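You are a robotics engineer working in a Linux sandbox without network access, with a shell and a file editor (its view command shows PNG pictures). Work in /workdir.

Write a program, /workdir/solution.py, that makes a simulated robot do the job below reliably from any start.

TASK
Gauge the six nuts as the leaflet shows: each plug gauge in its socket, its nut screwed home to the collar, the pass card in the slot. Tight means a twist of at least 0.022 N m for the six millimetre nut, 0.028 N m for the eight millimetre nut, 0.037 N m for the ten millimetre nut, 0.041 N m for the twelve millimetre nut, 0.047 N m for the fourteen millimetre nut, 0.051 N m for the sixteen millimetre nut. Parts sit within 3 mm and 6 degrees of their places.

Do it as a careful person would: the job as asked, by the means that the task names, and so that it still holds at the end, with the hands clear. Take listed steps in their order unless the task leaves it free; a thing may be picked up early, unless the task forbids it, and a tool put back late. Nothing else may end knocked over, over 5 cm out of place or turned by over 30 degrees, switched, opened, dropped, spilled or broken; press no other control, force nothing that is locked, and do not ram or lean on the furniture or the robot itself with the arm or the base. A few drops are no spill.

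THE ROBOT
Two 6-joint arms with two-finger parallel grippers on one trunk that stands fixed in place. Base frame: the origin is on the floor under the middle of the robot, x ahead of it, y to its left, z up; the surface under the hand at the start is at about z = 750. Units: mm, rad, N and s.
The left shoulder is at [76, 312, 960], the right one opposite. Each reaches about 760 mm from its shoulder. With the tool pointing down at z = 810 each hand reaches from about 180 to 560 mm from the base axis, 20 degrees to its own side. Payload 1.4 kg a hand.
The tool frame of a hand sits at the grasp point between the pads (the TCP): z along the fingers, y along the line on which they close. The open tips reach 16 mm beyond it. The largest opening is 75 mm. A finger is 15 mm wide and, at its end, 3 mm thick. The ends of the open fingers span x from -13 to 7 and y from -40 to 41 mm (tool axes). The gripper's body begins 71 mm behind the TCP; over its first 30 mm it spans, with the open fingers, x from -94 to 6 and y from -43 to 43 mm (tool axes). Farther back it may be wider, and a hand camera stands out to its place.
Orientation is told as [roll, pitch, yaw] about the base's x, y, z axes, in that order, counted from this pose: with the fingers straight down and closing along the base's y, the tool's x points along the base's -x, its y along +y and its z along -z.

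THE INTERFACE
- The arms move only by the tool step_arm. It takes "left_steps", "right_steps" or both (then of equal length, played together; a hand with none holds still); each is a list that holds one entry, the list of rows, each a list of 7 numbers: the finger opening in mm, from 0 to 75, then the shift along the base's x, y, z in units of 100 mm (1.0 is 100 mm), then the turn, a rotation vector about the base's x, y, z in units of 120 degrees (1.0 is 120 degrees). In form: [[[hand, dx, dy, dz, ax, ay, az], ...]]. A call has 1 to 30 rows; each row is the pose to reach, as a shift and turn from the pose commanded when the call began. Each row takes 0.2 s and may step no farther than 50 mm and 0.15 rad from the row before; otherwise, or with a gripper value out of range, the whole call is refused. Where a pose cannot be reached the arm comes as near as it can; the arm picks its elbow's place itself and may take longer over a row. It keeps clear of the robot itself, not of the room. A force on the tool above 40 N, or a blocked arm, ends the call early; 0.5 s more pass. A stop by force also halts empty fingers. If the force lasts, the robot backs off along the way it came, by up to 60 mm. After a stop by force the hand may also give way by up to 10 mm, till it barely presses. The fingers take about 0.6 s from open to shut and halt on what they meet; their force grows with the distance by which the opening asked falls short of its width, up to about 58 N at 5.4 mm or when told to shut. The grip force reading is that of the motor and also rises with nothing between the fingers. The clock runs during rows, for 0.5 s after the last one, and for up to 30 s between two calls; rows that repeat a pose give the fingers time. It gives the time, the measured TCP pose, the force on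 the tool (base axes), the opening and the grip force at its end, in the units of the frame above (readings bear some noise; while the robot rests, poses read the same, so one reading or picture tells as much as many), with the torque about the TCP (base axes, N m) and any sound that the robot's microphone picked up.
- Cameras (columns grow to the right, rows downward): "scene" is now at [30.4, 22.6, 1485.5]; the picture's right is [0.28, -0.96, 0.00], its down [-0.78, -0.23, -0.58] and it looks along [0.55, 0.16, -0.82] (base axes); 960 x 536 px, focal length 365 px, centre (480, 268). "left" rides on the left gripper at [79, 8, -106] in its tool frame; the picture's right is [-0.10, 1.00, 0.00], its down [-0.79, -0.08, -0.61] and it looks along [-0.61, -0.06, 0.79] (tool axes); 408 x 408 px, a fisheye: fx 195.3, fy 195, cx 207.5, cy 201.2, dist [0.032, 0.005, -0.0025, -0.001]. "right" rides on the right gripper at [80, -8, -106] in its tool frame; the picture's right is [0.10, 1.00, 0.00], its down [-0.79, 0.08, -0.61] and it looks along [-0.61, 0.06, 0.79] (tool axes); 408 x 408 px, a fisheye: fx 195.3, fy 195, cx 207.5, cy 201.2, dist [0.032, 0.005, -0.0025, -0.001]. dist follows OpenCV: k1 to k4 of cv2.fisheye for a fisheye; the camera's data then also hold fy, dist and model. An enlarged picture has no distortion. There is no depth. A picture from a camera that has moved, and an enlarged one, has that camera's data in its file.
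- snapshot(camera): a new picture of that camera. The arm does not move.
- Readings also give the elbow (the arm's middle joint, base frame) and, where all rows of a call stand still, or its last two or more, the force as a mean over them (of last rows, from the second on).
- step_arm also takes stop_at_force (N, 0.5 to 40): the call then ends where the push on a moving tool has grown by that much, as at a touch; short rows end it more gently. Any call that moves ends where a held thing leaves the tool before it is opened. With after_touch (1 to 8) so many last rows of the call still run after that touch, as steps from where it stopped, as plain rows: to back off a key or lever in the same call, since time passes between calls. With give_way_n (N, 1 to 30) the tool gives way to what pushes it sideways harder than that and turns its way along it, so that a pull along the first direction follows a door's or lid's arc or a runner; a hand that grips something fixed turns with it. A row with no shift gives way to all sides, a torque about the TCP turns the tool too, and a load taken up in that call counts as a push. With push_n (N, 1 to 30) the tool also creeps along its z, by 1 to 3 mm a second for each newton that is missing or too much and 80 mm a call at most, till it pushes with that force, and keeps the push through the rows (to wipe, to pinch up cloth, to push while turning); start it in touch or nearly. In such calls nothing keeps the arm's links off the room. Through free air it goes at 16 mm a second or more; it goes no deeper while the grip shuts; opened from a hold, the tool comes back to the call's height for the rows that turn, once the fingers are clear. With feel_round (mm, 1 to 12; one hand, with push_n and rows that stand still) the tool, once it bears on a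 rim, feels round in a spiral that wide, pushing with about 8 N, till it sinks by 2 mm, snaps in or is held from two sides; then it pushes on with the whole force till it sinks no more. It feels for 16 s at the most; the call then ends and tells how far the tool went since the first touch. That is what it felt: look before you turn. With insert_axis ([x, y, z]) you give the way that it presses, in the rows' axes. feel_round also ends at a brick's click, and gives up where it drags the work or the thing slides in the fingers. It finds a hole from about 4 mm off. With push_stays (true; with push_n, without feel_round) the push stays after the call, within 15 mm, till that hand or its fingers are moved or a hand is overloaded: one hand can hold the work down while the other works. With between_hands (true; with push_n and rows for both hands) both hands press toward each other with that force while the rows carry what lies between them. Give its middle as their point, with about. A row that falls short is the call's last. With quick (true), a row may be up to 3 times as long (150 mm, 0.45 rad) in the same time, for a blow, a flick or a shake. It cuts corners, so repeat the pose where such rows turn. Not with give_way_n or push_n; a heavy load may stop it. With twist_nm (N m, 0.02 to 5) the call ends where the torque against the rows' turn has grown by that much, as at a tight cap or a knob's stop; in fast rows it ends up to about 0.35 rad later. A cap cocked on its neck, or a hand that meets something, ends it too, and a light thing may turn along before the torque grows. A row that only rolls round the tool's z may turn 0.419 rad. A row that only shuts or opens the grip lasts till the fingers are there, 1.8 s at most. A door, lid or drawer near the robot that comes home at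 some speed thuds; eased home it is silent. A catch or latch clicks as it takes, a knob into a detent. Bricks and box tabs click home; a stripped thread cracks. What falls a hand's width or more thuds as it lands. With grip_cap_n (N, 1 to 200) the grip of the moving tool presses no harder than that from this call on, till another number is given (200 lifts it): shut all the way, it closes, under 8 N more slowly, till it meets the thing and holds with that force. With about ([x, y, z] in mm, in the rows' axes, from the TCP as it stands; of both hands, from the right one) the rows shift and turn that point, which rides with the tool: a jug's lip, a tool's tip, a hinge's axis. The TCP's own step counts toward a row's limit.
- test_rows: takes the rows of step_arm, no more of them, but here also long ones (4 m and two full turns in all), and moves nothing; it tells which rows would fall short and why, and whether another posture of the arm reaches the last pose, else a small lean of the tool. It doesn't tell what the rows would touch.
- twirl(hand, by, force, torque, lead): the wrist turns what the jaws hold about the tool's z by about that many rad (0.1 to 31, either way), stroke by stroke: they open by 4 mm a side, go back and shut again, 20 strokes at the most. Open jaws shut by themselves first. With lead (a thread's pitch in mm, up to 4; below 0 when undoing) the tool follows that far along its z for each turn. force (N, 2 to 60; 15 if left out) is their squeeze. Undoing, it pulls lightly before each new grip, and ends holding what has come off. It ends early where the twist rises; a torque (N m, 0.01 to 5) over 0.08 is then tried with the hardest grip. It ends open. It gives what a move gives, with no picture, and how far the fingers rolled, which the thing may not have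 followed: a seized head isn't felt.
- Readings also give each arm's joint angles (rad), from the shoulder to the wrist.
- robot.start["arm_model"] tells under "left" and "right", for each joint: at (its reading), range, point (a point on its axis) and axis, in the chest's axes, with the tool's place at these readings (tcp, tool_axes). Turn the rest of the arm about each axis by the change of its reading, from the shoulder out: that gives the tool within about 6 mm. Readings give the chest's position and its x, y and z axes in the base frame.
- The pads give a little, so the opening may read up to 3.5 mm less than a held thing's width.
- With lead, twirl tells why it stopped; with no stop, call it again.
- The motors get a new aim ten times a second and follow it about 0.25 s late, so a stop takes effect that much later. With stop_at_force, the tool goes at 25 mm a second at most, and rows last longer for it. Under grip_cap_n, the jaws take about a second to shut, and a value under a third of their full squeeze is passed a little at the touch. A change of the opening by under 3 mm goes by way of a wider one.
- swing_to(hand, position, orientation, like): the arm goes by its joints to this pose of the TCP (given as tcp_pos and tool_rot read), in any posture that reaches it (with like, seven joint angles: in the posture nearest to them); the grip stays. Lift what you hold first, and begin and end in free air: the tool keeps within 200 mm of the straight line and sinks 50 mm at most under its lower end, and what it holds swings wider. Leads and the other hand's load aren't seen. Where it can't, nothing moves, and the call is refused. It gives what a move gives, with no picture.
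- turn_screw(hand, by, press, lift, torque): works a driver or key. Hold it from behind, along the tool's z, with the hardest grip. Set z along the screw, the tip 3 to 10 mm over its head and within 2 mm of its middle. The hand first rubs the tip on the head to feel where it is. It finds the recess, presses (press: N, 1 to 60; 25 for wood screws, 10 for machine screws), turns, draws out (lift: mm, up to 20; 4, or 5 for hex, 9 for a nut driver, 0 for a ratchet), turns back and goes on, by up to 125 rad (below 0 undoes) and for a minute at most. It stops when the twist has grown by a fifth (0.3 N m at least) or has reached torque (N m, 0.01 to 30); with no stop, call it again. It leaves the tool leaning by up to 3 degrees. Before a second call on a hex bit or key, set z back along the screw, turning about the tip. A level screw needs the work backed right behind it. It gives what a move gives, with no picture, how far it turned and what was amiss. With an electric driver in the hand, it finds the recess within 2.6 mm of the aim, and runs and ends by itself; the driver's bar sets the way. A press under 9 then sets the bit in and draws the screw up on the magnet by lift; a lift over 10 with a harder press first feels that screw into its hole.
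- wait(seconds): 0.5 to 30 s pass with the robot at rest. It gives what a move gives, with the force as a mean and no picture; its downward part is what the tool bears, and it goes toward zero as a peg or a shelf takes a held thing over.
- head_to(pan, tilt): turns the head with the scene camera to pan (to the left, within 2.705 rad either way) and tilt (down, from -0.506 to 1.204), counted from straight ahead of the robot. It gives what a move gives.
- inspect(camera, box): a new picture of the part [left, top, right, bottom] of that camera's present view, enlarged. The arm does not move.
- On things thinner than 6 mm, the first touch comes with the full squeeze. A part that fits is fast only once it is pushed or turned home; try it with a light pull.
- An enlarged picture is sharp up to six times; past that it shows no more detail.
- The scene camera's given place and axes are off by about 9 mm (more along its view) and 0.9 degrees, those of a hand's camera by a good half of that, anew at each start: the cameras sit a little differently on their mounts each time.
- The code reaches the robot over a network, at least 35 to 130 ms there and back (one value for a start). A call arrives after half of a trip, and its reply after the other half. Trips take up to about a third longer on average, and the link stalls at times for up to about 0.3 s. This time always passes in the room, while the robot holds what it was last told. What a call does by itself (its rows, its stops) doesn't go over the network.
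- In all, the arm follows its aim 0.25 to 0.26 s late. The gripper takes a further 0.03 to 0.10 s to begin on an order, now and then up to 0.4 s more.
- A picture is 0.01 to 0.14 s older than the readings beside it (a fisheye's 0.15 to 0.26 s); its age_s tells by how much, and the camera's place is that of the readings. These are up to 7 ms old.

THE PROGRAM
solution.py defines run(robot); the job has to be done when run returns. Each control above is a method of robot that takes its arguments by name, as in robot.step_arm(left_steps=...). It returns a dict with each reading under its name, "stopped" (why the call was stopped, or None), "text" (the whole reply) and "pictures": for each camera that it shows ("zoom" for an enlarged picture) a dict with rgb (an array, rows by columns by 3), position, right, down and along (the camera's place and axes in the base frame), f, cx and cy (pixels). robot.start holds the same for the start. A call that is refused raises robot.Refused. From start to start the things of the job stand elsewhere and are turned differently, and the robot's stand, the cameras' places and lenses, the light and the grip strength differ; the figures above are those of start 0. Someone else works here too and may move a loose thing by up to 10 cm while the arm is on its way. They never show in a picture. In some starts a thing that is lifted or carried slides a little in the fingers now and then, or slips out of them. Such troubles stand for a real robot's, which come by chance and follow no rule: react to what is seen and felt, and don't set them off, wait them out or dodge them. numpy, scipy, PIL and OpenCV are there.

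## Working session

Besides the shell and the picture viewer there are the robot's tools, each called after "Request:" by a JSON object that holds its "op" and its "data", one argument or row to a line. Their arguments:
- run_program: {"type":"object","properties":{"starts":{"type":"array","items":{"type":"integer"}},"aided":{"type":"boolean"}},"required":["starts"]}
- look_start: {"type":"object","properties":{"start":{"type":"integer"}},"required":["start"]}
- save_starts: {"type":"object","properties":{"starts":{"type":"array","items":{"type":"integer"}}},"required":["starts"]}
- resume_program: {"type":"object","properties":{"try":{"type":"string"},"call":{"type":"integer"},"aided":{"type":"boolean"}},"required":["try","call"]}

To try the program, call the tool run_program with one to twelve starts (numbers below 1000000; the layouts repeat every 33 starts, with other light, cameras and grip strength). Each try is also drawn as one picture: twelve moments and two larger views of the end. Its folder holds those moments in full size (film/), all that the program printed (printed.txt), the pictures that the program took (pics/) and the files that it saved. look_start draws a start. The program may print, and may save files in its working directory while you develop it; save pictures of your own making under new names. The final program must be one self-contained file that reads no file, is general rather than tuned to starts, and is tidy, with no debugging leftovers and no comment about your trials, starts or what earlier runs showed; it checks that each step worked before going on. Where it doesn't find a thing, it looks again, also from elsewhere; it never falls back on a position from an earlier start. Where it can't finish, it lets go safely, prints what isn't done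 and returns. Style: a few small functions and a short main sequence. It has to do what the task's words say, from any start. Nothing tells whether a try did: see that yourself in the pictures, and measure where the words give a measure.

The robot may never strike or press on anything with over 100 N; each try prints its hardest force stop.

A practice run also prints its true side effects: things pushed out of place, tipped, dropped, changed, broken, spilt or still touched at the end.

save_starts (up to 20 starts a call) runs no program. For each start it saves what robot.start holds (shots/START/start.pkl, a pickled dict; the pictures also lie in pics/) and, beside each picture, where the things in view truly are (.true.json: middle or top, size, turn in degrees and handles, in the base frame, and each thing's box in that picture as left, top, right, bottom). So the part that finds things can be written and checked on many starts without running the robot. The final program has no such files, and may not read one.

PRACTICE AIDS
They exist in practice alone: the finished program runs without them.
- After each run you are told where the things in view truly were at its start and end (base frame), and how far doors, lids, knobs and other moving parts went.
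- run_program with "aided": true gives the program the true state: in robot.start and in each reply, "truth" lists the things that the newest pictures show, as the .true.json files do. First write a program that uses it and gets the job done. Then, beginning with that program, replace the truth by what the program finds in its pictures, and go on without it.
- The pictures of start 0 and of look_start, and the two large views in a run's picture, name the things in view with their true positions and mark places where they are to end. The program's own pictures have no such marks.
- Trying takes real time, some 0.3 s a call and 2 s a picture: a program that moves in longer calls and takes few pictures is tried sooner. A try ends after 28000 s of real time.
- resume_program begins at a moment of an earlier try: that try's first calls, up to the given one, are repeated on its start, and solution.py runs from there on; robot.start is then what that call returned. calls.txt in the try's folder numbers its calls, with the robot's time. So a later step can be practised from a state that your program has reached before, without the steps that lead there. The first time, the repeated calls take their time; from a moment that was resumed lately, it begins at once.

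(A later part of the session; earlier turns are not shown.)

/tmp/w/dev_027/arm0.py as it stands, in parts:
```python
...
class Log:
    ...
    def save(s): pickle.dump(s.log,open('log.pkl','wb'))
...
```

Request:
{"op": "run_program", "data": {
  "starts": [297,298,299,300,301,302,303,304,305,306,307,308]
}}

```text
start 297: the program ran to its end; ended at 2503 s after 1591 calls; force stops 0; side effects: none; picture: runs/028_start297/film.png
truly, at the start (base frame, mm): white plug gauge middle [509.0, 216.0, 793.0], turned -70.0 degrees; yellow plug gauge middle [406.0, 179.0, 794.0], turned -70.0 degrees; red plug gauge middle [458.0, 197.0, 795.0], turned -70.0 degrees; green plug gauge middle [490.0, 269.0, 795.0], turned -70.0 degrees; blue plug gauge middle [387.0, 231.0, 796.0], turned -70.0 degrees; purple plug gauge middle [439.0, 250.0, 796.0], turned -70.0 degrees; green pass card middle [347.0, 187.0, 787.0], turned -70.0 degrees; six millimetre nut middle [450.0, -294.0, 762.0], turned 41.0 degrees; eight millimetre nut middle [506.0, -230.0, 765.0], turned -105.0 degrees; ten millimetre nut middle [538.0, -240.0, 768.0], turned -87.0 degrees; twelve millimetre nut middle [429.0, -246.0, 771.0], turned -87.0 degrees; fourteen millimetre nut middle [494.0, -280.0, 774.0], turned -77.0 degrees; sixteen millimetre nut middle [541.0, -292.0, 777.0], turned -87.0 degrees; wooden gauge holder middle [425.0, 215.0, 763.0], turned -70.0 degrees; first off tray middle [485.0, -269.0, 758.0], turned -87.0 degrees
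truly, at the end (base frame, mm): white plug gauge middle [466.0, 90.0, 795.0], turned -93.0 degrees; yellow plug gauge middle [466.0, 35.0, 795.0], turned -89.0 degrees; red plug gauge middle [466.0, -20.0, 796.0], turned -90.0 degrees; green plug gauge middle [526.0, 90.0, 796.0], turned -91.0 degrees; blue plug gauge middle [526.0, 35.0, 797.0], turned -90.0 degrees; purple plug gauge middle [526.0, -20.0, 797.0], turned -90.0 degrees; green pass card middle [496.0, -72.0, 788.0], turned -90.0 degrees; six millimetre nut middle [466.0, 90.0, 834.0], turned 132.0 degrees; eight millimetre nut middle [466.0, 35.0, 837.0], turned 14.0 degrees; ten millimetre nut middle [466.0, -20.0, 840.0], turned -61.0 degrees; twelve millimetre nut middle [526.0, 90.0, 843.0], turned 4.0 degrees; fourteen millimetre nut middle [526.0, 35.0, 846.0], turned 90.0 degrees; sixteen millimetre nut middle [526.0, -20.0, 849.0], turned 89.0 degrees; small open cardboard box middle [503.0, -543.0, 867.0], turned 90.0 degrees; wooden gauge holder middle [424.0, 215.0, 763.0], turned -70.0 degrees; first off tray middle [485.0, -269.0, 758.0], turned -87.0 degrees
All six nuts are gauged.

start 298: the program ran to its end; ended at 2515 s after 1573 calls; force stops 0; side effects: none; picture: runs/028_start298/film.png
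truly, at the start (base frame, mm): white plug gauge middle [471.0, 26.0, 793.0], turned -75.0 degrees; yellow plug gauge middle [365.0, -3.0, 794.0], turned -75.0 degrees; red plug gauge middle [418.0, 11.0, 795.0], turned -75.0 degrees; green plug gauge middle [457.0, 80.0, 795.0], turned -75.0 degrees; blue plug gauge middle [350.0, 51.0, 796.0], turned -75.0 degrees; purple plug gauge middle [404.0, 66.0, 796.0], turned -75.0 degrees; green pass card middle [307.0, 11.0, 787.0], turned -75.0 degrees; six millimetre nut middle [356.0, -481.0, 762.0], turned -135.0 degrees; eight millimetre nut middle [403.0, -368.0, 765.0], turned -177.0 degrees; ten millimetre nut middle [452.0, -361.0, 768.0], turned 85.0 degrees; twelve millimetre nut middle [342.0, -411.0, 771.0], turned -64.0 degrees; fourteen millimetre nut middle [414.0, -434.0, 774.0], turned -64.0 degrees; sixteen millimetre nut middle [460.0, -409.0, 777.0], turned 33.0 degrees; first off tray middle [403.0, -410.0, 758.0], turned -64.0 degrees; small open cardboard box middle [503.0, -693.0, 867.0], turned 90.0 degrees; wooden gauge holder middle [387.0, 32.0, 763.0], turned -75.0 degrees
truly, at the end (base frame, mm): white plug gauge middle [466.0, -60.0, 795.0], turned -87.0 degrees; yellow plug gauge middle [466.0, -115.0, 795.0], turned -91.0 degrees; red plug gauge middle [466.0, -170.0, 796.0], turned -90.0 degrees; green plug gauge middle [526.0, -60.0, 796.0], turned -91.0 degrees; blue plug gauge middle [526.0, -115.0, 797.0], turned -90.0 degrees; purple plug gauge middle [526.0, -170.0, 797.0], turned -91.0 degrees; green pass card middle [496.0, -222.0, 788.0], turned -90.0 degrees; six millimetre nut middle [466.0, -60.0, 834.0], turned -58.0 degrees; eight millimetre nut middle [466.0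, -115.0, 837.0], turned -61.0 degrees; ten millimetre nut middle [466.0, -170.0, 840.0], turned 105.0 degrees; twelve millimetre nut middle [526.0, -60.0, 843.0], turned 51.0 degrees; fourteen millimetre nut middle [526.0, -115.0, 846.0], turned 76.0 degrees; sixteen millimetre nut middle [526.0, -170.0, 849.0], turned -165.0 degrees; first off tray middle [403.0, -410.0, 758.0], turned -64.0 degrees; small open cardboard box middle [503.0, -693.0, 867.0], turned 90.0 degrees
All six nuts are gauged.

start 299: the program ran to its end; ended at 2665 s after 1691 calls; force stops 0; side effects: none; picture: runs/028_start299/film.png
truly, at the start (base frame, mm): white plug gauge middle [561.0, 125.0, 793.0], turned -87.0 degrees; yellow plug gauge middle [451.0, 118.0, 794.0], turned -87.0 degrees; red plug gauge middle [506.0, 122.0, 795.0], turned -87.0 degrees; green plug gauge middle [558.0, 181.0, 795.0], turned -87.0 degrees; blue plug gauge middle [448.0, 174.0, 796.0], turned -87.0 degrees; purple plug gauge middle [503.0, 178.0, 796.0], turned -87.0 degrees; green pass card middle [398.0, 143.0, 787.0], turned -87.0 degrees; six millimetre nut middle [317.0, -388.0, 762.0], turned 162.0 degrees; eight millimetre nut middle [392.0, -322.0, 765.0], turned 109.0 degrees; ten millimetre nut middle [442.0, -298.0, 768.0], turned 38.0 degrees; twelve millimetre nut middle [323.0, -340.0, 771.0], turned 149.0 degrees; fourteen millimetre nut middle [351.0, -378.0, 774.0], turned -95.0 degrees; sixteen millimetre nut middle [434.0, -343.0, 777.0], turned -77.0 degrees; first off tray middle [374.0, -330.0, 758.0], turned -77.0 degrees; wooden gauge holder middle [480.0, 148.0, 763.0], turned -87.0 degrees; leaflet middle [717.0, -179.0, 883.0], turned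 -90.0 degrees
truly, at the end (base frame, mm): white plug gauge middle [466.0, -10.0, 795.0], turned -91.0 degrees; yellow plug gauge middle [466.0, -65.0, 795.0], turned -90.0 degrees; red plug gauge middle [466.0, -120.0, 796.0], turned -91.0 degrees; green plug gauge middle [526.0, -10.0, 796.0], turned -90.0 degrees; blue plug gauge middle [526.0, -65.0, 797.0], turned -89.0 degrees; purple plug gauge middle [526.0, -120.0, 797.0], turned -30.0 degrees; green pass card middle [496.0, -172.0, 788.0], turned -90.0 degrees; six millimetre nut middle [466.0, -10.0, 834.0], turned -61.0 degrees; eight millimetre nut middle [466.0, -65.0, 837.0], turned -179.0 degrees; ten millimetre nut middle [466.0, -120.0, 840.0], turned 45.0 degrees; twelve millimetre nut middle [526.0, -10.0, 843.0], turned -69.0 degrees; fourteen millimetre nut middle [526.0, -65.0, 846.0], turned 92.0 degrees; sixteen millimetre nut middle [526.0, -120.0, 849.0], turned 76.0 degrees; first off tray middle [374.0, -331.0, 758.0], turned -76.0 degrees; small open cardboard box middle [503.0, -643.0, 867.0], turned 90.0 degrees
All six nuts are gauged.

start 300: the program ran to its end; ended at 2562 s after 1629 calls; force stops 0; side effects: none; picture: runs/028_start300/film.png
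truly, at the start (base frame, mm): white plug gauge middle [520.0, 124.0, 793.0], turned -77.0 degrees; yellow plug gauge middle [413.0, 99.0, 794.0], turned -77.0 degrees; red plug gauge middle [467.0, 111.0, 795.0], turned -77.0 degrees; green plug gauge middle [507.0, 178.0, 795.0], turned -77.0 degrees; blue plug gauge middle [400.0, 153.0, 796.0], turned -77.0 degrees; purple plug gauge middle [454.0, 166.0, 796.0], turned -77.0 degrees; green pass card middle [356.0, 114.0, 787.0], turned -77.0 degrees; six millimetre nut middle [318.0, -448.0, 762.0], turned -78.0 degrees; eight millimetre nut middle [361.0, -386.0, 765.0], turned -78.0 degrees; ten millimetre nut middle [432.0, -365.0, 768.0], turned -105.0 degrees; twelve millimetre nut middle [307.0, -398.0, 771.0], turned -78.0 degrees; fourteen millimetre nut middle [372.0, -437.0, 774.0], turned -78.0 degrees; sixteen millimetre nut middle [426.0, -426.0, 777.0], turned -78.0 degrees; first off tray middle [367.0, -412.0, 758.0], turned -78.0 degrees; leaflet middle [636.0, -216.0, 883.0], turned -91.0 degrees; wooden gauge holder middle [436.0, 133.0, 763.0], turned -77.0 degrees
truly, at the end (base frame, mm): white plug gauge middle [416.0, -60.0, 795.0], turned -92.0 degrees; yellow plug gauge middle [416.0, -115.0, 795.0], turned -94.0 degrees; red plug gauge middle [416.0, -170.0, 796.0], turned -92.0 degrees; green plug gauge middle [476.0, -60.0, 796.0], turned -91.0 degrees; blue plug gauge middle [476.0, -115.0, 797.0], turned -90.0 degrees; purple plug gauge middle [476.0, -170.0, 797.0], turned -32.0 degrees; green pass card middle [446.0, -222.0, 788.0], turned -90.0 degrees; six millimetre nut middle [416.0, -60.0, 834.0], turned -1.0 degrees; eight millimetre nut middle [416.0, -115.0,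 837.0], turned -5.0 degrees; ten millimetre nut middle [416.0, -170.0, 840.0], turned -77.0 degrees; twelve millimetre nut middle [476.0, -60.0, 843.0], turned 50.0 degrees; fourteen millimetre nut middle [476.0, -115.0, 846.0], turned 90.0 degrees; sixteen millimetre nut middle [476.0, -170.0, 849.0], turned 73.0 degrees; first off tray middle [367.0, -412.0, 758.0], turned -78.0 degrees; small open cardboard box middle [453.0, -693.0, 867.0], turned 90.0 degrees
Mishap: the M8 nut is not where it was
All six nuts are gauged.

start 301: the program ran to its end; ended at 2519 s after 1583 calls; force stops 0; side effects: none; picture: runs/028_start301/film.png
truly, at the start (base frame, mm): white plug gauge middle [531.0, 137.0, 793.0], turned -91.0 degrees; yellow plug gauge middle [421.0, 139.0, 794.0], turned -91.0 degrees; red plug gauge middle [476.0, 138.0, 795.0], turned -91.0 degrees; green plug gauge middle [532.0, 193.0, 795.0], turned -91.0 degrees; blue plug gauge middle [422.0, 195.0, 796.0], turned -91.0 degrees; purple plug gauge middle [477.0, 194.0, 796.0], turned -91.0 degrees; green pass card middle [370.0, 168.0, 787.0], turned -91.0 degrees; six millimetre nut middle [311.0, -367.0, 762.0], turned -121.0 degrees; eight millimetre nut middle [396.0, -326.0, 765.0], turned -99.0 degrees; ten millimetre nut middle [450.0, -316.0, 768.0], turned -33.0 degrees; twelve millimetre nut middle [322.0, -333.0, 771.0], turned -13.0 degrees; fourteen millimetre nut middle [381.0, -364.0, 774.0], turned 6.0 degrees; sixteen millimetre nut middle [443.0, -385.0, 777.0], turned -99.0 degrees; first off tray middle [392.0, -351.0, 758.0], turned -99.0 degrees; leaflet middle [668.0, -125.0, 883.0], turned -96.0 degrees; wooden gauge holder middle [452.0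, 166.0, 763.0], turned -91.0 degrees
truly, at the end (base frame, mm): white plug gauge middle [416.0, -10.0, 795.0], turned -90.0 degrees; yellow plug gauge middle [416.0, -65.0, 795.0], turned -92.0 degrees; red plug gauge middle [416.0, -120.0, 796.0], turned -91.0 degrees; green plug gauge middle [476.0, -10.0, 796.0], turned -92.0 degrees; blue plug gauge middle [476.0, -65.0, 797.0], turned -90.0 degrees; purple plug gauge middle [476.0, -120.0, 797.0], turned -91.0 degrees; green pass card middle [446.0, -172.0, 788.0], turned -90.0 degrees; six millimetre nut middle [416.0, -10.0, 834.0], turned -45.0 degrees; eight millimetre nut middle [416.0, -65.0, 837.0], turned -61.0 degrees; ten millimetre nut middle [416.0, -120.0, 840.0], turned 119.0 degrees; twelve millimetre nut middle [476.0, -10.0, 843.0], turned 110.0 degrees; fourteen millimetre nut middle [476.0, -65.0, 846.0], turned 150.0 degrees; sixteen millimetre nut middle [476.0, -120.0, 849.0], turned 89.0 degrees; small open cardboard box middle [453.0, -643.0, 867.0], turned 90.0 degrees; first off tray middle [392.0, -351.0, 758.0], turned -99.0 degrees
All six nuts are gauged.

start 302: the program ran to its end; ended at 2776 s after 1740 calls; force stops 0; side effects: none; picture: runs/028_start302/film.png
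truly, at the start (base frame, mm): white plug gauge middle [547.0, 146.0, 793.0], turned -67.0 degrees; yellow plug gauge middle [445.0, 103.0, 794.0], turned -67.0 degrees; red plug gauge middle [496.0, 124.0, 795.0], turned -67.0 degrees; green plug gauge middle [525.0, 197.0, 795.0], turned -67.0 degrees; blue plug gauge middle [424.0, 155.0, 796.0], turned -67.0 degrees; purple plug gauge middle [474.0, 176.0, 796.0], turned -67.0 degrees; green pass card middle [387.0, 109.0, 787.0], turned -67.0 degrees; six millimetre nut middle [455.0, -305.0, 762.0], turned -100.0 degrees; eight millimetre nut middle [503.0, -270.0, 765.0], turned -98.0 degrees; ten millimetre nut middle [533.0, -267.0, 768.0], turned -9.0 degrees; twelve millimetre nut middle [450.0, -250.0, 771.0], turned 27.0 degrees; fourteen millimetre nut middle [509.0, -314.0, 774.0], turned -100.0 degrees; sixteen millimetre nut middle [564.0, -324.0, 777.0], turned -100.0 degrees; small open cardboard box middle [553.0, -593.0, 867.0], turned 90.0 degrees; first off tray middle [514.0, -289.0, 758.0], turned -100.0 degrees; wooden gauge holder middle [462.0, 140.0, 763.0], turned -67.0 degrees
truly, at the end (base frame, mm): white plug gauge middle [516.0, 40.0, 795.0], turned -90.0 degrees; yellow plug gauge middle [516.0, -15.0, 795.0], turned -91.0 degrees; red plug gauge middle [516.0, -70.0, 796.0], turned -92.0 degrees; green plug gauge middle [576.0, 40.0, 796.0], turned -91.0 degrees; blue plug gauge middle [576.0, -14.0, 797.0], turned -91.0 degrees; purple plug gauge middle [576.0, -70.0, 797.0], turned -30.0 degrees; green pass card middle [546.0, -122.0, 788.0], turned -90.0 degrees; six millimetre nut middle [516.0, 40.0, 834.0], turned -61.0 degrees; eight millimetre nut middle [516.0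, -15.0, 837.0], turned -60.0 degrees; ten millimetre nut middle [516.0, -70.0, 840.0], turned 56.0 degrees; twelve millimetre nut middle [576.0, 40.0, 843.0], turned 108.0 degrees; fourteen millimetre nut middle [576.0, -14.0, 846.0], turned 89.0 degrees; sixteen millimetre nut middle [576.0, -70.0, 849.0], turned 90.0 degrees; small open cardboard box middle [553.0, -593.0, 867.0], turned 90.0 degrees; first off tray middle [514.0, -289.0, 758.0], turned -100.0 degrees
Mishap: the right arm fell short (stopped in row 10 (right hand): the held thing left the tool; the commanded pose is now the measured one)
All six nuts are gauged.

start 303: the program ran to its end; ended at 2548 s after 1580 calls; force stops 0; side effects: none; picture: runs/028_start303/film.png
truly, at the start (base frame, mm): white plug gauge middle [551.0, 44.0, 793.0], turned -101.0 degrees; yellow plug gauge middle [443.0, 65.0, 794.0], turned -101.0 degrees; red plug gauge middle [497.0, 54.0, 795.0], turned -101.0 degrees; green plug gauge middle [562.0, 99.0, 795.0], turned -101.0 degrees; blue plug gauge middle [454.0, 120.0, 796.0], turned -101.0 degrees; purple plug gauge middle [508.0, 109.0, 796.0], turned -101.0 degrees; green pass card middle [397.0, 102.0, 787.0], turned -101.0 degrees; six millimetre nut middle [438.0, -411.0, 762.0], turned 105.0 degrees; eight millimetre nut middle [518.0, -382.0, 765.0], turned -126.0 degrees; ten millimetre nut middle [563.0, -415.0, 768.0], turned -126.0 degrees; twelve millimetre nut middle [446.0, -359.0, 771.0], turned -61.0 degrees; fourteen millimetre nut middle [488.0, -424.0, 774.0], turned -126.0 degrees; sixteen millimetre nut middle [532.0, -457.0, 777.0], turned -126.0 degrees; first off tray middle [503.0, -403.0, 758.0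], turned -126.0 degrees; small open cardboard box middle [553.0, -693.0, 867.0], turned 90.0 degrees; wooden gauge holder middle [478.0, 86.0, 763.0], turned -101.0 degrees
truly, at the end (base frame, mm): white plug gauge middle [516.0, -60.0, 795.0], turned -90.0 degrees; yellow plug gauge middle [516.0, -115.0, 795.0], turned -89.0 degrees; red plug gauge middle [516.0, -170.0, 796.0], turned -92.0 degrees; green plug gauge middle [576.0, -60.0, 796.0], turned -92.0 degrees; blue plug gauge middle [576.0, -115.0, 797.0], turned -152.0 degrees; purple plug gauge middle [576.0, -170.0, 797.0], turned -152.0 degrees; green pass card middle [546.0, -222.0, 788.0], turned -90.0 degrees; six millimetre nut middle [516.0, -60.0, 834.0], turned 119.0 degrees; eight millimetre nut middle [516.0, -115.0, 837.0], turned -75.0 degrees; ten millimetre nut middle [516.0, -170.0, 840.0], turned -76.0 degrees; twelve millimetre nut middle [576.0, -60.0, 843.0], turned 48.0 degrees; fourteen millimetre nut middle [576.0, -115.0, 846.0], turned 13.0 degrees; sixteen millimetre nut middle [576.0, -170.0, 849.0], turned 14.0 degrees; first off tray middle [503.0, -403.0, 758.0], turned -126.0 degrees
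Mishap: the right arm fell short (stopped in row 3 (right hand): the held thing left the tool; the commanded pose is now the measured one)
All six nuts are gauged.

start 304: the program ran to its end; ended at 2461 s after 1549 calls; force stops 0; side effects: none; picture: runs/028_start304/film.png
truly, at the start (base frame, mm): white plug gauge middle [479.0, 129.0, 793.0], turned -87.0 degrees; yellow plug gauge middle [369.0, 123.0, 794.0], turned -87.0 degrees; red plug gauge middle [424.0, 126.0, 795.0], turned -87.0 degrees; green plug gauge middle [476.0, 185.0, 795.0], turned -87.0 degrees; blue plug gauge middle [366.0, 179.0, 796.0], turned -87.0 degrees; purple plug gauge middle [421.0, 182.0, 796.0], turned -87.0 degrees; green pass card middle [315.0, 148.0, 787.0], turned -87.0 degrees; six millimetre nut middle [375.0, -290.0, 762.0], turned 27.0 degrees; eight millimetre nut middle [479.0, -262.0, 765.0], turned -92.0 degrees; ten millimetre nut middle [511.0, -256.0, 768.0], turned -95.0 degrees; twelve millimetre nut middle [415.0, -233.0, 771.0], turned -69.0 degrees; fourteen millimetre nut middle [412.0, -291.0, 774.0], turned -94.0 degrees; sixteen millimetre nut middle [506.0, -308.0, 777.0], turned -95.0 degrees; first off tray middle [454.0, -278.0, 758.0], turned -95.0 degrees; wooden gauge holder middle [397.0, 153.0, 763.0], turned -87.0 degrees; small open cardboard box middle [503.0, -593.0, 867.0], turned 90.0 degrees
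truly, at the end (base frame, mm): white plug gauge middle [466.0, 40.0, 795.0], turned -89.0 degrees; yellow plug gauge middle [466.0, -15.0, 795.0], turned -93.0 degrees; red plug gauge middle [466.0, -70.0, 796.0], turned -90.0 degrees; green plug gauge middle [526.0, 40.0, 796.0], turned -91.0 degrees; blue plug gauge middle [526.0, -15.0, 797.0], turned -91.0 degrees; purple plug gauge middle [526.0, -70.0, 797.0], turned -91.0 degrees; green pass card middle [496.0, -122.0, 788.0], turned -90.0 degrees; six millimetre nut middle [466.0, 40.0, 834.0], turned 77.0 degrees; eight millimetre nut middle [466.0, -15.0, 837.0], turned -62.0 degrees; ten millimetre nut middle [466.0, -70.0, 840.0], turned -61.0 degrees; twelve millimetre nut middle [526.0, 40.0, 843.0], turned 49.0 degrees; fourteen millimetre nut middle [526.0, -15.0, 846.0], turned 29.0 degrees; sixteen millimetre nut middle [526.0, -70.0, 849.0], turned 88.0 degrees; small open cardboard box middle [503.0, -593.0, 867.0], turned 90.0 degrees; first off tray middle [454.0, -278.0, 758.0], turned -95.0 degrees
All six nuts are gauged.

start 305: the program ran to its end; ended at 2616 s after 1652 calls; force stops 0; side effects: none; picture: runs/028_start305/film.png
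truly, at the start (base frame, mm): white plug gauge middle [541.0, 129.0, 793.0], turned -74.0 degrees; yellow plug gauge middle [436.0, 98.0, 794.0], turned -74.0 degrees; red plug gauge middle [488.0, 114.0, 795.0], turned -74.0 degrees; green plug gauge middle [526.0, 183.0, 795.0], turned -74.0 degrees; blue plug gauge middle [420.0, 152.0, 796.0], turned -74.0 degrees; purple plug gauge middle [473.0, 167.0, 796.0], turned -74.0 degrees; green pass card middle [378.0, 111.0, 787.0], turned -74.0 degrees; six millimetre nut middle [424.0, -338.0, 762.0], turned -22.0 degrees; eight millimetre nut middle [463.0, -311.0, 765.0], turned -179.0 degrees; ten millimetre nut middle [527.0, -313.0, 768.0], turned -81.0 degrees; twelve millimetre nut middle [431.0, -309.0, 771.0], turned -99.0 degrees; fourteen millimetre nut middle [422.0, -374.0, 774.0], turned -102.0 degrees; sixteen millimetre nut middle [545.0, -379.0, 777.0], turned -134.0 degrees; first off tray middle [481.0, -343.0, 758.0], turned -99.0 degrees; wooden gauge holder middle [457.0, 134.0, 763.0], turned -74.0 degrees
truly, at the end (base frame, mm): white plug gauge middle [516.0, -10.0, 795.0], turned -91.0 degrees; yellow plug gauge middle [516.0, -65.0, 795.0], turned -91.0 degrees; red plug gauge middle [516.0, -120.0, 796.0], turned -92.0 degrees; green plug gauge middle [576.0, -10.0, 796.0], turned -91.0 degrees; blue plug gauge middle [576.0, -65.0, 797.0], turned -90.0 degrees; purple plug gauge middle [576.0, -120.0, 797.0], turned -31.0 degrees; green pass card middle [546.0, -172.0, 788.0], turned -90.0 degrees; six millimetre nut middle [516.0, -10.0, 834.0], turned 59.0 degrees; eight millimetre nut middle [516.0, -65.0, 837.0], turned -121.0 degrees; ten millimetre nut middle [516.0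, -120.0, 840.0], turned 43.0 degrees; twelve millimetre nut middle [576.0, -10.0, 843.0], turned -10.0 degrees; fourteen millimetre nut middle [576.0, -65.0, 846.0], turned 150.0 degrees; sixteen millimetre nut middle [576.0, -120.0, 849.0], turned 14.0 degrees; first off tray middle [481.0, -343.0, 758.0], turned -99.0 degrees; small open cardboard box middle [553.0, -643.0, 867.0], turned 90.0 degrees
Mishap: the right arm fell short (stopped in row 8 (right hand): the held thing left the tool; the commanded pose is now the measured one)
All six nuts are gauged.

start 306: the program ran to its end; ended at 2547 s after 1584 calls; force stops 0; side effects: none; picture: runs/028_start306/film.png
truly, at the start (base frame, mm): white plug gauge middle [594.0, 161.0, 793.0], turned -120.0 degrees; yellow plug gauge middle [499.0, 216.0, 794.0], turned -120.0 degrees; red plug gauge middle [547.0, 189.0, 795.0], turned -120.0 degrees; green plug gauge middle [622.0, 209.0, 795.0], turned -120.0 degrees; blue plug gauge middle [527.0, 265.0, 796.0], turned -120.0 degrees; purple plug gauge middle [575.0, 237.0, 796.0], turned -120.0 degrees; green pass card middle [468.0, 267.0, 787.0], turned -120.0 degrees; six millimetre nut middle [420.0, -234.0, 762.0], turned -100.0 degrees; eight millimetre nut middle [483.0, -193.0, 765.0], turned -100.0 degrees; ten millimetre nut middle [537.0, -203.0, 768.0], turned -100.0 degrees; twelve millimetre nut middle [416.0, -181.0, 771.0], turned 129.0 degrees; fourteen millimetre nut middle [474.0, -244.0, 774.0], turned -100.0 degrees; sixteen millimetre nut middle [544.0, -249.0, 777.0], turned 18.0 degrees; small open cardboard box middle [553.0, -543.0, 867.0], turned 90.0 degrees; first off tray middle [478.0, -219.0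, 758.0], turned -100.0 degrees
truly, at the end (base frame, mm): white plug gauge middle [516.0, 90.0, 795.0], turned -149.0 degrees; yellow plug gauge middle [516.0, 35.0, 795.0], turned -150.0 degrees; red plug gauge middle [516.0, -20.0, 796.0], turned -150.0 degrees; green plug gauge middle [576.0, 90.0, 796.0], turned -152.0 degrees; blue plug gauge middle [576.0, 35.0, 797.0], turned -150.0 degrees; purple plug gauge middle [576.0, -20.0, 797.0], turned 150.0 degrees; green pass card middle [546.0, -72.0, 788.0], turned -90.0 degrees; six millimetre nut middle [516.0, 90.0, 834.0], turned -41.0 degrees; eight millimetre nut middle [516.0, 35.0, 837.0], turned -62.0 degrees; ten millimetre nut middle [516.0, -20.0, 840.0], turned -61.0 degrees; twelve millimetre nut middle [576.0, 90.0, 843.0], turned -131.0 degrees; fourteen millimetre nut middle [576.0, 35.0, 846.0], turned 91.0 degrees; sixteen millimetre nut middle [576.0, -20.0, 849.0], turned 149.0 degrees; small open cardboard box middle [553.0, -543.0, 867.0], turned 90.0 degrees
All six nuts are gauged.

start 307: the program ran to its end; ended at 2431 s after 1563 calls; force stops 0; side effects: none; picture: runs/028_start307/film.png
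truly, at the start (base frame, mm): white plug gauge middle [513.0, 31.0, 793.0], turned -104.0 degrees; yellow plug gauge middle [406.0, 58.0, 794.0], turned -104.0 degrees; red plug gauge middle [460.0, 44.0, 795.0], turned -104.0 degrees; green plug gauge middle [527.0, 85.0, 795.0], turned -104.0 degrees; blue plug gauge middle [420.0, 112.0, 796.0], turned -104.0 degrees; purple plug gauge middle [474.0, 99.0, 796.0], turned -104.0 degrees; green pass card middle [363.0, 98.0, 787.0], turned -104.0 degrees; eight millimetre nut middle [561.0, -353.0, 765.0], turned 166.0 degrees; ten millimetre nut middle [589.0, -368.0, 768.0], turned -100.0 degrees; twelve millimetre nut middle [486.0, -365.0, 771.0], turned -86.0 degrees; fourteen millimetre nut middle [530.0, -395.0, 774.0], turned 72.0 degrees; sixteen millimetre nut middle [579.0, -419.0, 777.0], turned -100.0 degrees; small open cardboard box middle [553.0, -693.0, 867.0], turned 90.0 degrees; first off tray middle [530.0, -383.0, 758.0], turned -100.0 degrees; wooden gauge holder middle [442.0, 78.0, 763.0], turned -104.0 degrees
truly, at the end (base frame, mm): white plug gauge middle [516.0, -60.0, 795.0], turned -90.0 degrees; yellow plug gauge middle [516.0, -115.0, 795.0], turned -149.0 degrees; red plug gauge middle [516.0, -170.0, 796.0], turned -92.0 degrees; green plug gauge middle [576.0, -60.0, 796.0], turned 149.0 degrees; blue plug gauge middle [576.0, -115.0, 797.0], turned -151.0 degrees; purple plug gauge middle [576.0, -170.0, 797.0], turned -90.0 degrees; green pass card middle [546.0, -222.0, 788.0], turned -90.0 degrees; six millimetre nut middle [516.0, -60.0, 834.0], turned 179.0 degrees; eight millimetre nut middle [516.0, -115.0, 837.0], turned -119.0 degrees; ten millimetre nut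 middle [516.0, -170.0, 840.0], turned -77.0 degrees; twelve millimetre nut middle [576.0, -60.0, 843.0], turned 48.0 degrees; fourteen millimetre nut middle [576.0, -115.0, 846.0], turned -167.0 degrees; sixteen millimetre nut middle [576.0, -170.0, 849.0], turned 75.0 degrees; first off tray middle [530.0, -383.0, 758.0], turned -100.0 degrees; small open cardboard box middle [553.0, -693.0, 867.0], turned 90.0 degrees
All six nuts are gauged.

start 308: the program ran to its end; ended at 2455 s after 1572 calls; force stops 0; side effects: none; picture: runs/028_start308/film.png
truly, at the start (base frame, mm): white plug gauge middle [495.0, 130.0, 793.0], turned -101.0 degrees; yellow plug gauge middle [387.0, 151.0, 794.0], turned -101.0 degrees; red plug gauge middle [441.0, 140.0, 795.0], turned -101.0 degrees; green plug gauge middle [506.0, 185.0, 795.0], turned -101.0 degrees; blue plug gauge middle [398.0, 206.0, 796.0], turned -101.0 degrees; purple plug gauge middle [452.0, 196.0, 796.0], turned -101.0 degrees; green pass card middle [341.0, 188.0, 787.0], turned -101.0 degrees; six millimetre nut middle [442.0, -440.0, 762.0], turned 52.0 degrees; eight millimetre nut middle [460.0, -338.0, 765.0], turned 116.0 degrees; ten millimetre nut middle [514.0, -316.0, 768.0], turned -55.0 degrees; twelve millimetre nut middle [427.0, -390.0, 771.0], turned 128.0 degrees; fourteen millimetre nut middle [499.0, -390.0, 774.0], turned -55.0 degrees; sixteen millimetre nut middle [544.0, -359.0, 777.0], turned -55.0 degrees; first off tray middle [484.0, -369.0, 758.0], turned -55.0 degrees; wooden gauge holder middle [422.0, 173.0, 763.0], turned -101.0 degrees
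truly, at the end (base frame, mm): white plug gauge middle [466.0, -10.0, 795.0], turned -91.0 degrees; yellow plug gauge middle [466.0, -65.0, 795.0], turned -90.0 degrees; red plug gauge middle [466.0, -120.0, 796.0], turned -92.0 degrees; green plug gauge middle [526.0, -10.0, 796.0], turned -90.0 degrees; blue plug gauge middle [526.0, -65.0, 797.0], turned -90.0 degrees; purple plug gauge middle [526.0, -119.0, 797.0], turned -150.0 degrees; green pass card middle [496.0, -172.0, 788.0], turned -90.0 degrees; six millimetre nut middle [466.0, -10.0, 834.0], turned 120.0 degrees; eight millimetre nut middle [466.0, -65.0, 837.0], turned -120.0 degrees; ten millimetre nut middle [466.0, -120.0, 840.0], turned -2.0 degrees; twelve millimetre nut middle [526.0, -10.0, 843.0], turned -129.0 degrees; fourteen millimetre nut middle [526.0, -65.0, 846.0], turned 91.0 degrees; sixteen millimetre nut middle [526.0, -119.0, 849.0], turned 74.0 degrees; small open cardboard box middle [503.0, -643.0, 867.0], turned 90.0 degrees; first off tray middle [484.0, -369.0, 758.0], turned -55.0 degrees; wooden gauge holder middle [421.0, 172.0, 763.0], turned -101.0 degrees
All six nuts are gauged.
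```

View /workdir/runs/028_start302/film.png

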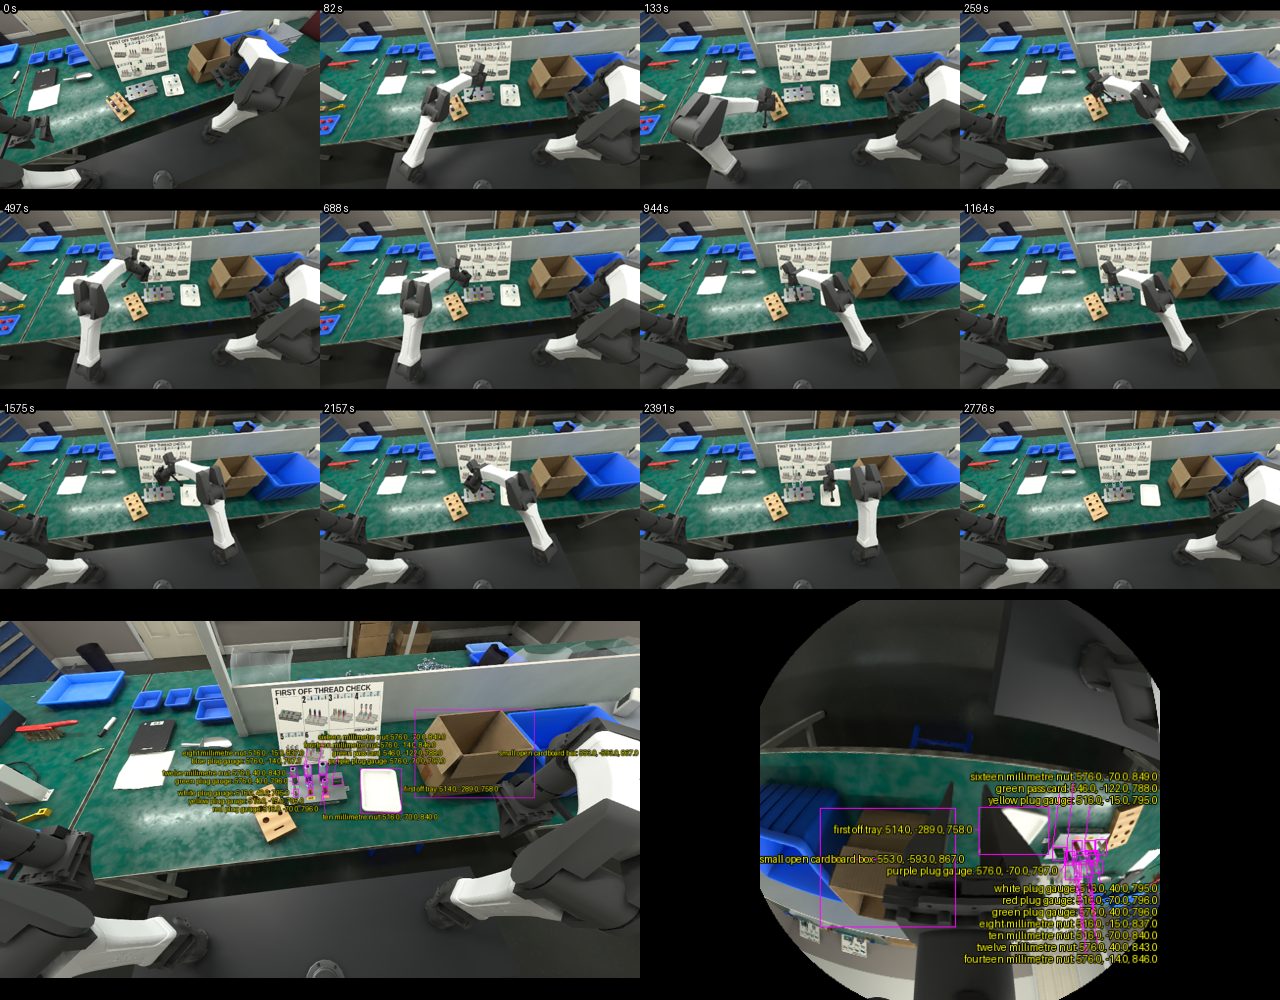

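```bash
cd /workdir/runs; for s in 302 303 305; do echo == $s; cat 028_start$s/printed.txt; grep -n -i -B4 -A10 "left the tool\|thud" 028_start$s/calls.txt | cut -c1-200 | head -40; done; head -5 028_start302/calls.txt | cut -c1-200; grep -c . 028_start302/calls.txt; ls 028_start302/pics | wc -l
```

```text
== 302
Mishap: the right arm fell short (stopped in row 10 (right hand): the held thing left the tool; the commanded pose is now the measured one)
All six nuts are gauged.
== 303
Mishap: the right arm fell short (stopped in row 3 (right hand): the held thing left the tool; the commanded pose is now the measured one)
All six nuts are gauged.
== 305
Mishap: the right arm fell short (stopped in row 8 (right hand): the held thing left the tool; the commanded pose is now the measured one)
All six nuts are gauged.
1 2.0 s step_arm
2 3.0 s step_arm
3 4.0 s wait
4 4.1 s inspect
5 6.2 s step_arm
1740
584
```

```bash
cd /workdir/runs; for s in 300 302 303 305; do echo == $s; grep -n "head_to" 028_start$s/calls.txt; n=$(grep "head_to" 028_start$s/calls.txt | tail -1 | cut -d' ' -f1); sed -n "$((n-32)),$((n+12))p" 028_start$s/calls.txt | tr '\n' ';'; echo; done; ls 028_start302/pics | sed -n '1,12p'
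```

```text
== 300
9:9 11.8 s head_to
1157:1157 1777.8 s head_to
1125 1728.4 s inspect;1126 1731.4 s step_arm;1127 1733.4 s step_arm;1128 1734.8 s step_arm;1129 1736.1 s step_arm;1130 1737.2 s wait;1131 1737.2 s inspect;1132 1737.3 s inspect;1133 1739.2 s step_arm;1134 1740.3 s step_arm;1135 1741.3 s step_arm;1136 1750.2 s step_arm;1137 1752.2 s step_arm;1138 1752.2 s test_rows;1139 1757.0 s step_arm;1140 1758.1 s wait;1141 1759.1 s wait;1142 1759.2 s inspect;1143 1759.2 s inspect;1144 1761.4 s step_arm;1145 1762.4 s step_arm;1146 1763.5 s wait;1147 1763.5 s inspect;1148 1763.6 s inspect;1149 1764.8 s step_arm;1150 1766.1 s step_arm;1151 1767.1 s step_arm;1152 1768.3 s step_arm;1153 1769.2 s step_arm;1154 1770.2 s step_arm;1155 1771.2 s step_arm;1156 1776.8 s step_arm;1157 1777.8 s head_to;1158 1777.9 s snapshot;1159 1778.8 s inspect;1160 1781.3 s inspect;1161 1785.8 s test_rows;1162 1791.5 s step_arm;1163 1792.6 s wait;1164 1792.7 s inspect;1165 1792.7 s inspect;1166 1794.9 s step_arm;1167 1795.8 s step_arm;1168 1796.9 s wait;1169 1797.0 s inspect;
== 302
10:10 10.8 s head_to
792:792 1214.4 s head_to
760 1146.5 s inspect;761 1146.5 s inspect;762 1149.5 s step_arm;763 1151.7 s step_arm;764 1153.2 s step_arm;765 1154.7 s step_arm;766 1156.0 s step_arm;767 1157.1 s wait;768 1157.1 s inspect;769 1157.2 s inspect;770 1161.0 s step_arm;771 1163.8 s step_arm;772 1166.7 s step_arm;773 1169.5 s step_arm;774 1172.3 s step_arm;775 1175.6 s step_arm;776 1178.3 s step_arm;777 1181.6 s step_arm;778 1184.8 s step_arm;779 1188.1 s step_arm;780 1190.8 s step_arm;781 1193.6 s step_arm;782 1196.2 s step_arm;783 1198.6 s step_arm;784 1199.6 s step_arm;785 1200.9 s step_arm;786 1201.9 s step_arm;787 1203.0 s step_arm;788 1204.2 s step_arm;789 1205.2 s step_arm;790 1211.8 s step_arm;791 1213.3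 s step_arm;792 1214.4 s head_to;793 1214.4 s snapshot;794 1215.2 s inspect;795 1217.4 s inspect;796 1220.1 s test_rows;797 1226.7 s step_arm;798 1227.9 s step_arm;799 1228.9 s wait;800 1229.0 s inspect;801 1229.0 s inspect;802 1230.3 s step_arm;803 1231.2 s step_arm;804 1232.2 s step_arm;
== 303
9:9 10.7 s head_to
384:384 495.6 s head_to
352 445.2 s step_arm;353 446.3 s wait;354 447.5 s wait;355 447.6 s inspect;356 447.7 s inspect;357 456.2 s step_arm;358 458.7 s step_arm;359 458.8 s test_rows;360 464.0 s step_arm;361 465.1 s wait;362 465.3 s inspect;363 465.4 s inspect;364 467.8 s step_arm;365 468.8 s step_arm;366 469.9 s wait;367 470.0 s inspect;368 470.2 s inspect;369 471.9 s step_arm;370 473.1 s step_arm;371 474.2 s step_arm;372 476.0 s step_arm;373 477.0 s step_arm;374 478.3 s step_arm;375 480.4 s step_arm;376 481.4 s step_arm;377 482.8 s step_arm;378 483.9 s step_arm;379 485.1 s step_arm;380 486.1 s step_arm;381 487.2 s step_arm;382 488.2 s step_arm;383 494.4 s step_arm;384 495.6 s head_to;385 495.7 s snapshot;386 496.6 s inspect;387 499.2 s inspect;388 500.7 s inspect;389 504.3 s test_rows;390 509.6 s step_arm;391 510.7 s wait;392 510.8 s inspect;393 510.9 s inspect;394 513.2 s step_arm;395 514.3 s step_arm;396 515.4 s wait;
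== 305
9:9 12.6 s head_to
794:794 1178.8 s head_to
762 1135.4 s step_arm;763 1137.6 s step_arm;764 1138.8 s step_arm;765 1140.4 s step_arm;766 1141.5 s wait;767 1141.5 s inspect;768 1141.6 s inspect;769 1143.0 s step_arm;770 1144.2 s step_arm;771 1145.2 s step_arm;772 1146.5 s test_rows;773 1151.1 s step_arm;774 1152.2 s wait;775 1152.3 s inspect;776 1152.4 s inspect;777 1154.5 s step_arm;778 1155.5 s step_arm;779 1156.6 s wait;780 1156.7 s inspect;781 1156.7 s inspect;782 1158.3 s step_arm;783 1159.5 s step_arm;784 1161.3 s step_arm;785 1162.3 s step_arm;786 1163.4 s step_arm;787 1164.6 s step_arm;788 1165.8 s step_arm;789 1168.0 s step_arm;790 1169.0 s step_arm;791 1170.3 s step_arm;792 1171.3 s step_arm;793 1177.7 s step_arm;794 1178.8 s head_to;795 1178.9 s snapshot;796 1179.7 s inspect;797 1182.0 s inspect;798 1183.4 s inspect;799 1186.2 s test_rows;800 1192.0 s step_arm;801 1193.1 s wait;802 1193.2 s inspect;803 1193.3 s inspect;804 1195.4 s step_arm;805 1196.4 s step_arm;806 1197.5 s wait;
000_left.json
000_left.png
000_right.json
000_right.png
000_scene.json
000_scene.png
004_zoom.json
004_zoom.png
010_zoom.json
010_zoom.png
012_scene.json
012_scene.png
```

```bash
cd /workdir/runs; python3 - <<'E'
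from PIL import Image, ImageDraw
import glob,os
def near(s,ns):
    out=[]
    for n in ns:
        f=sorted(glob.glob(f'028_start{s}/pics/{n:03d}_*.png'))
        for x in f[:1]:
            im=Image.open(x).convert('RGB'); im.thumbnail((400,330)); ImageDraw.Draw(im).text((3,3),f'{s} {n}',fill='yellow'); out.append(im)
    return out
rows=[near(302,[769,795,801,808]),near(303,[368,386,388,393]),near(305,[781,797,798,803])]
print([len(r) for r in rows])
W=Image.new('RGB',(1600,990))
for j,r in enumerate(rows):
    for i,im in enumerate(r): W.paste(im,(400*i,330*j))
W.save('/tmp/w/slips.png')
E
ls 028_start302/pics | awk -F_ '$1>760 && $1<815' | grep png | tr '\n' ' '
```

```text
[0, 0, 1]
765_zoom.png 766_zoom.png 781_zoom.png 782_zoom.png 789_zoom.png 790_zoom.png 
```

View /tmp/w/slips.png

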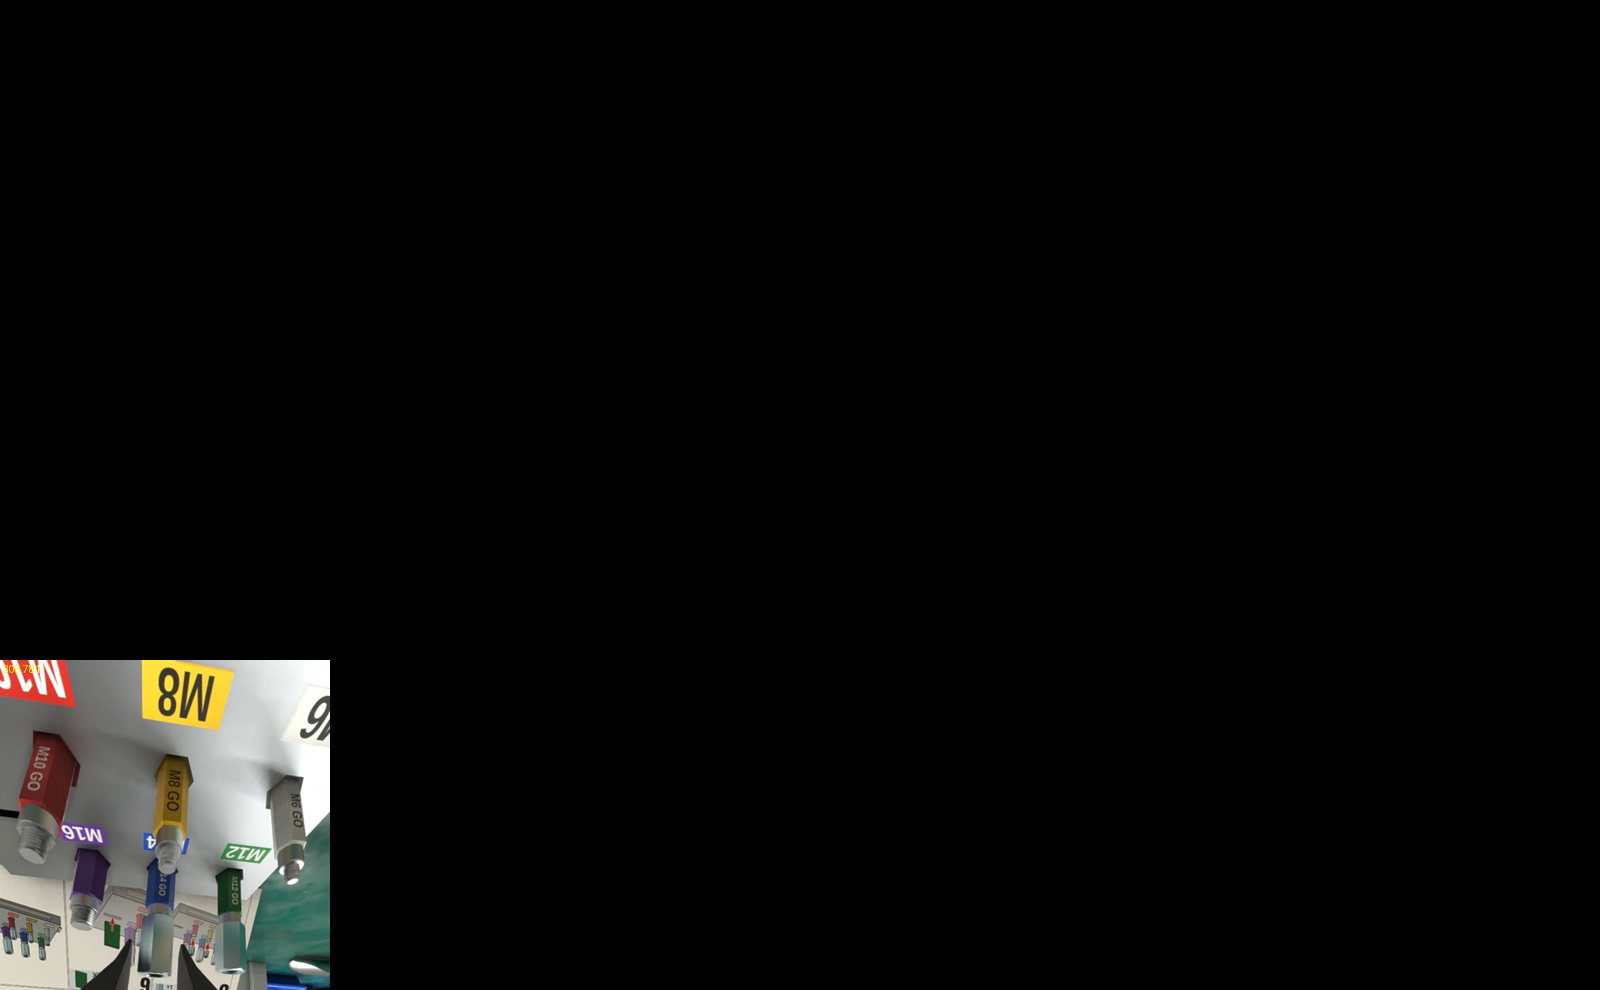

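```bash
cd /workdir/runs; python3 - <<'E'
from PIL import Image, ImageDraw
import glob,os
W=Image.new('RGB',(2000,990))
for j,s in enumerate((302,303,305)):
    F=sorted(glob.glob(f'028_start{s}/pics/*.png'),key=lambda f:int(os.path.basename(f).split('_')[0]))
    k=max(i for i,f in enumerate(F) if 'scene' in f)
    for i,d in enumerate((-1,1,2,3,5)):
        im=Image.open(F[k+d]).convert('RGB'); im.thumbnail((400,330)); ImageDraw.Draw(im).text((3,3),f'{s} {os.path.basename(F[k+d])}',fill='yellow'); W.paste(im,(400*i,330*j))
W.save('/tmp/w/slips2.png')
E
```

```text
(no output)
```

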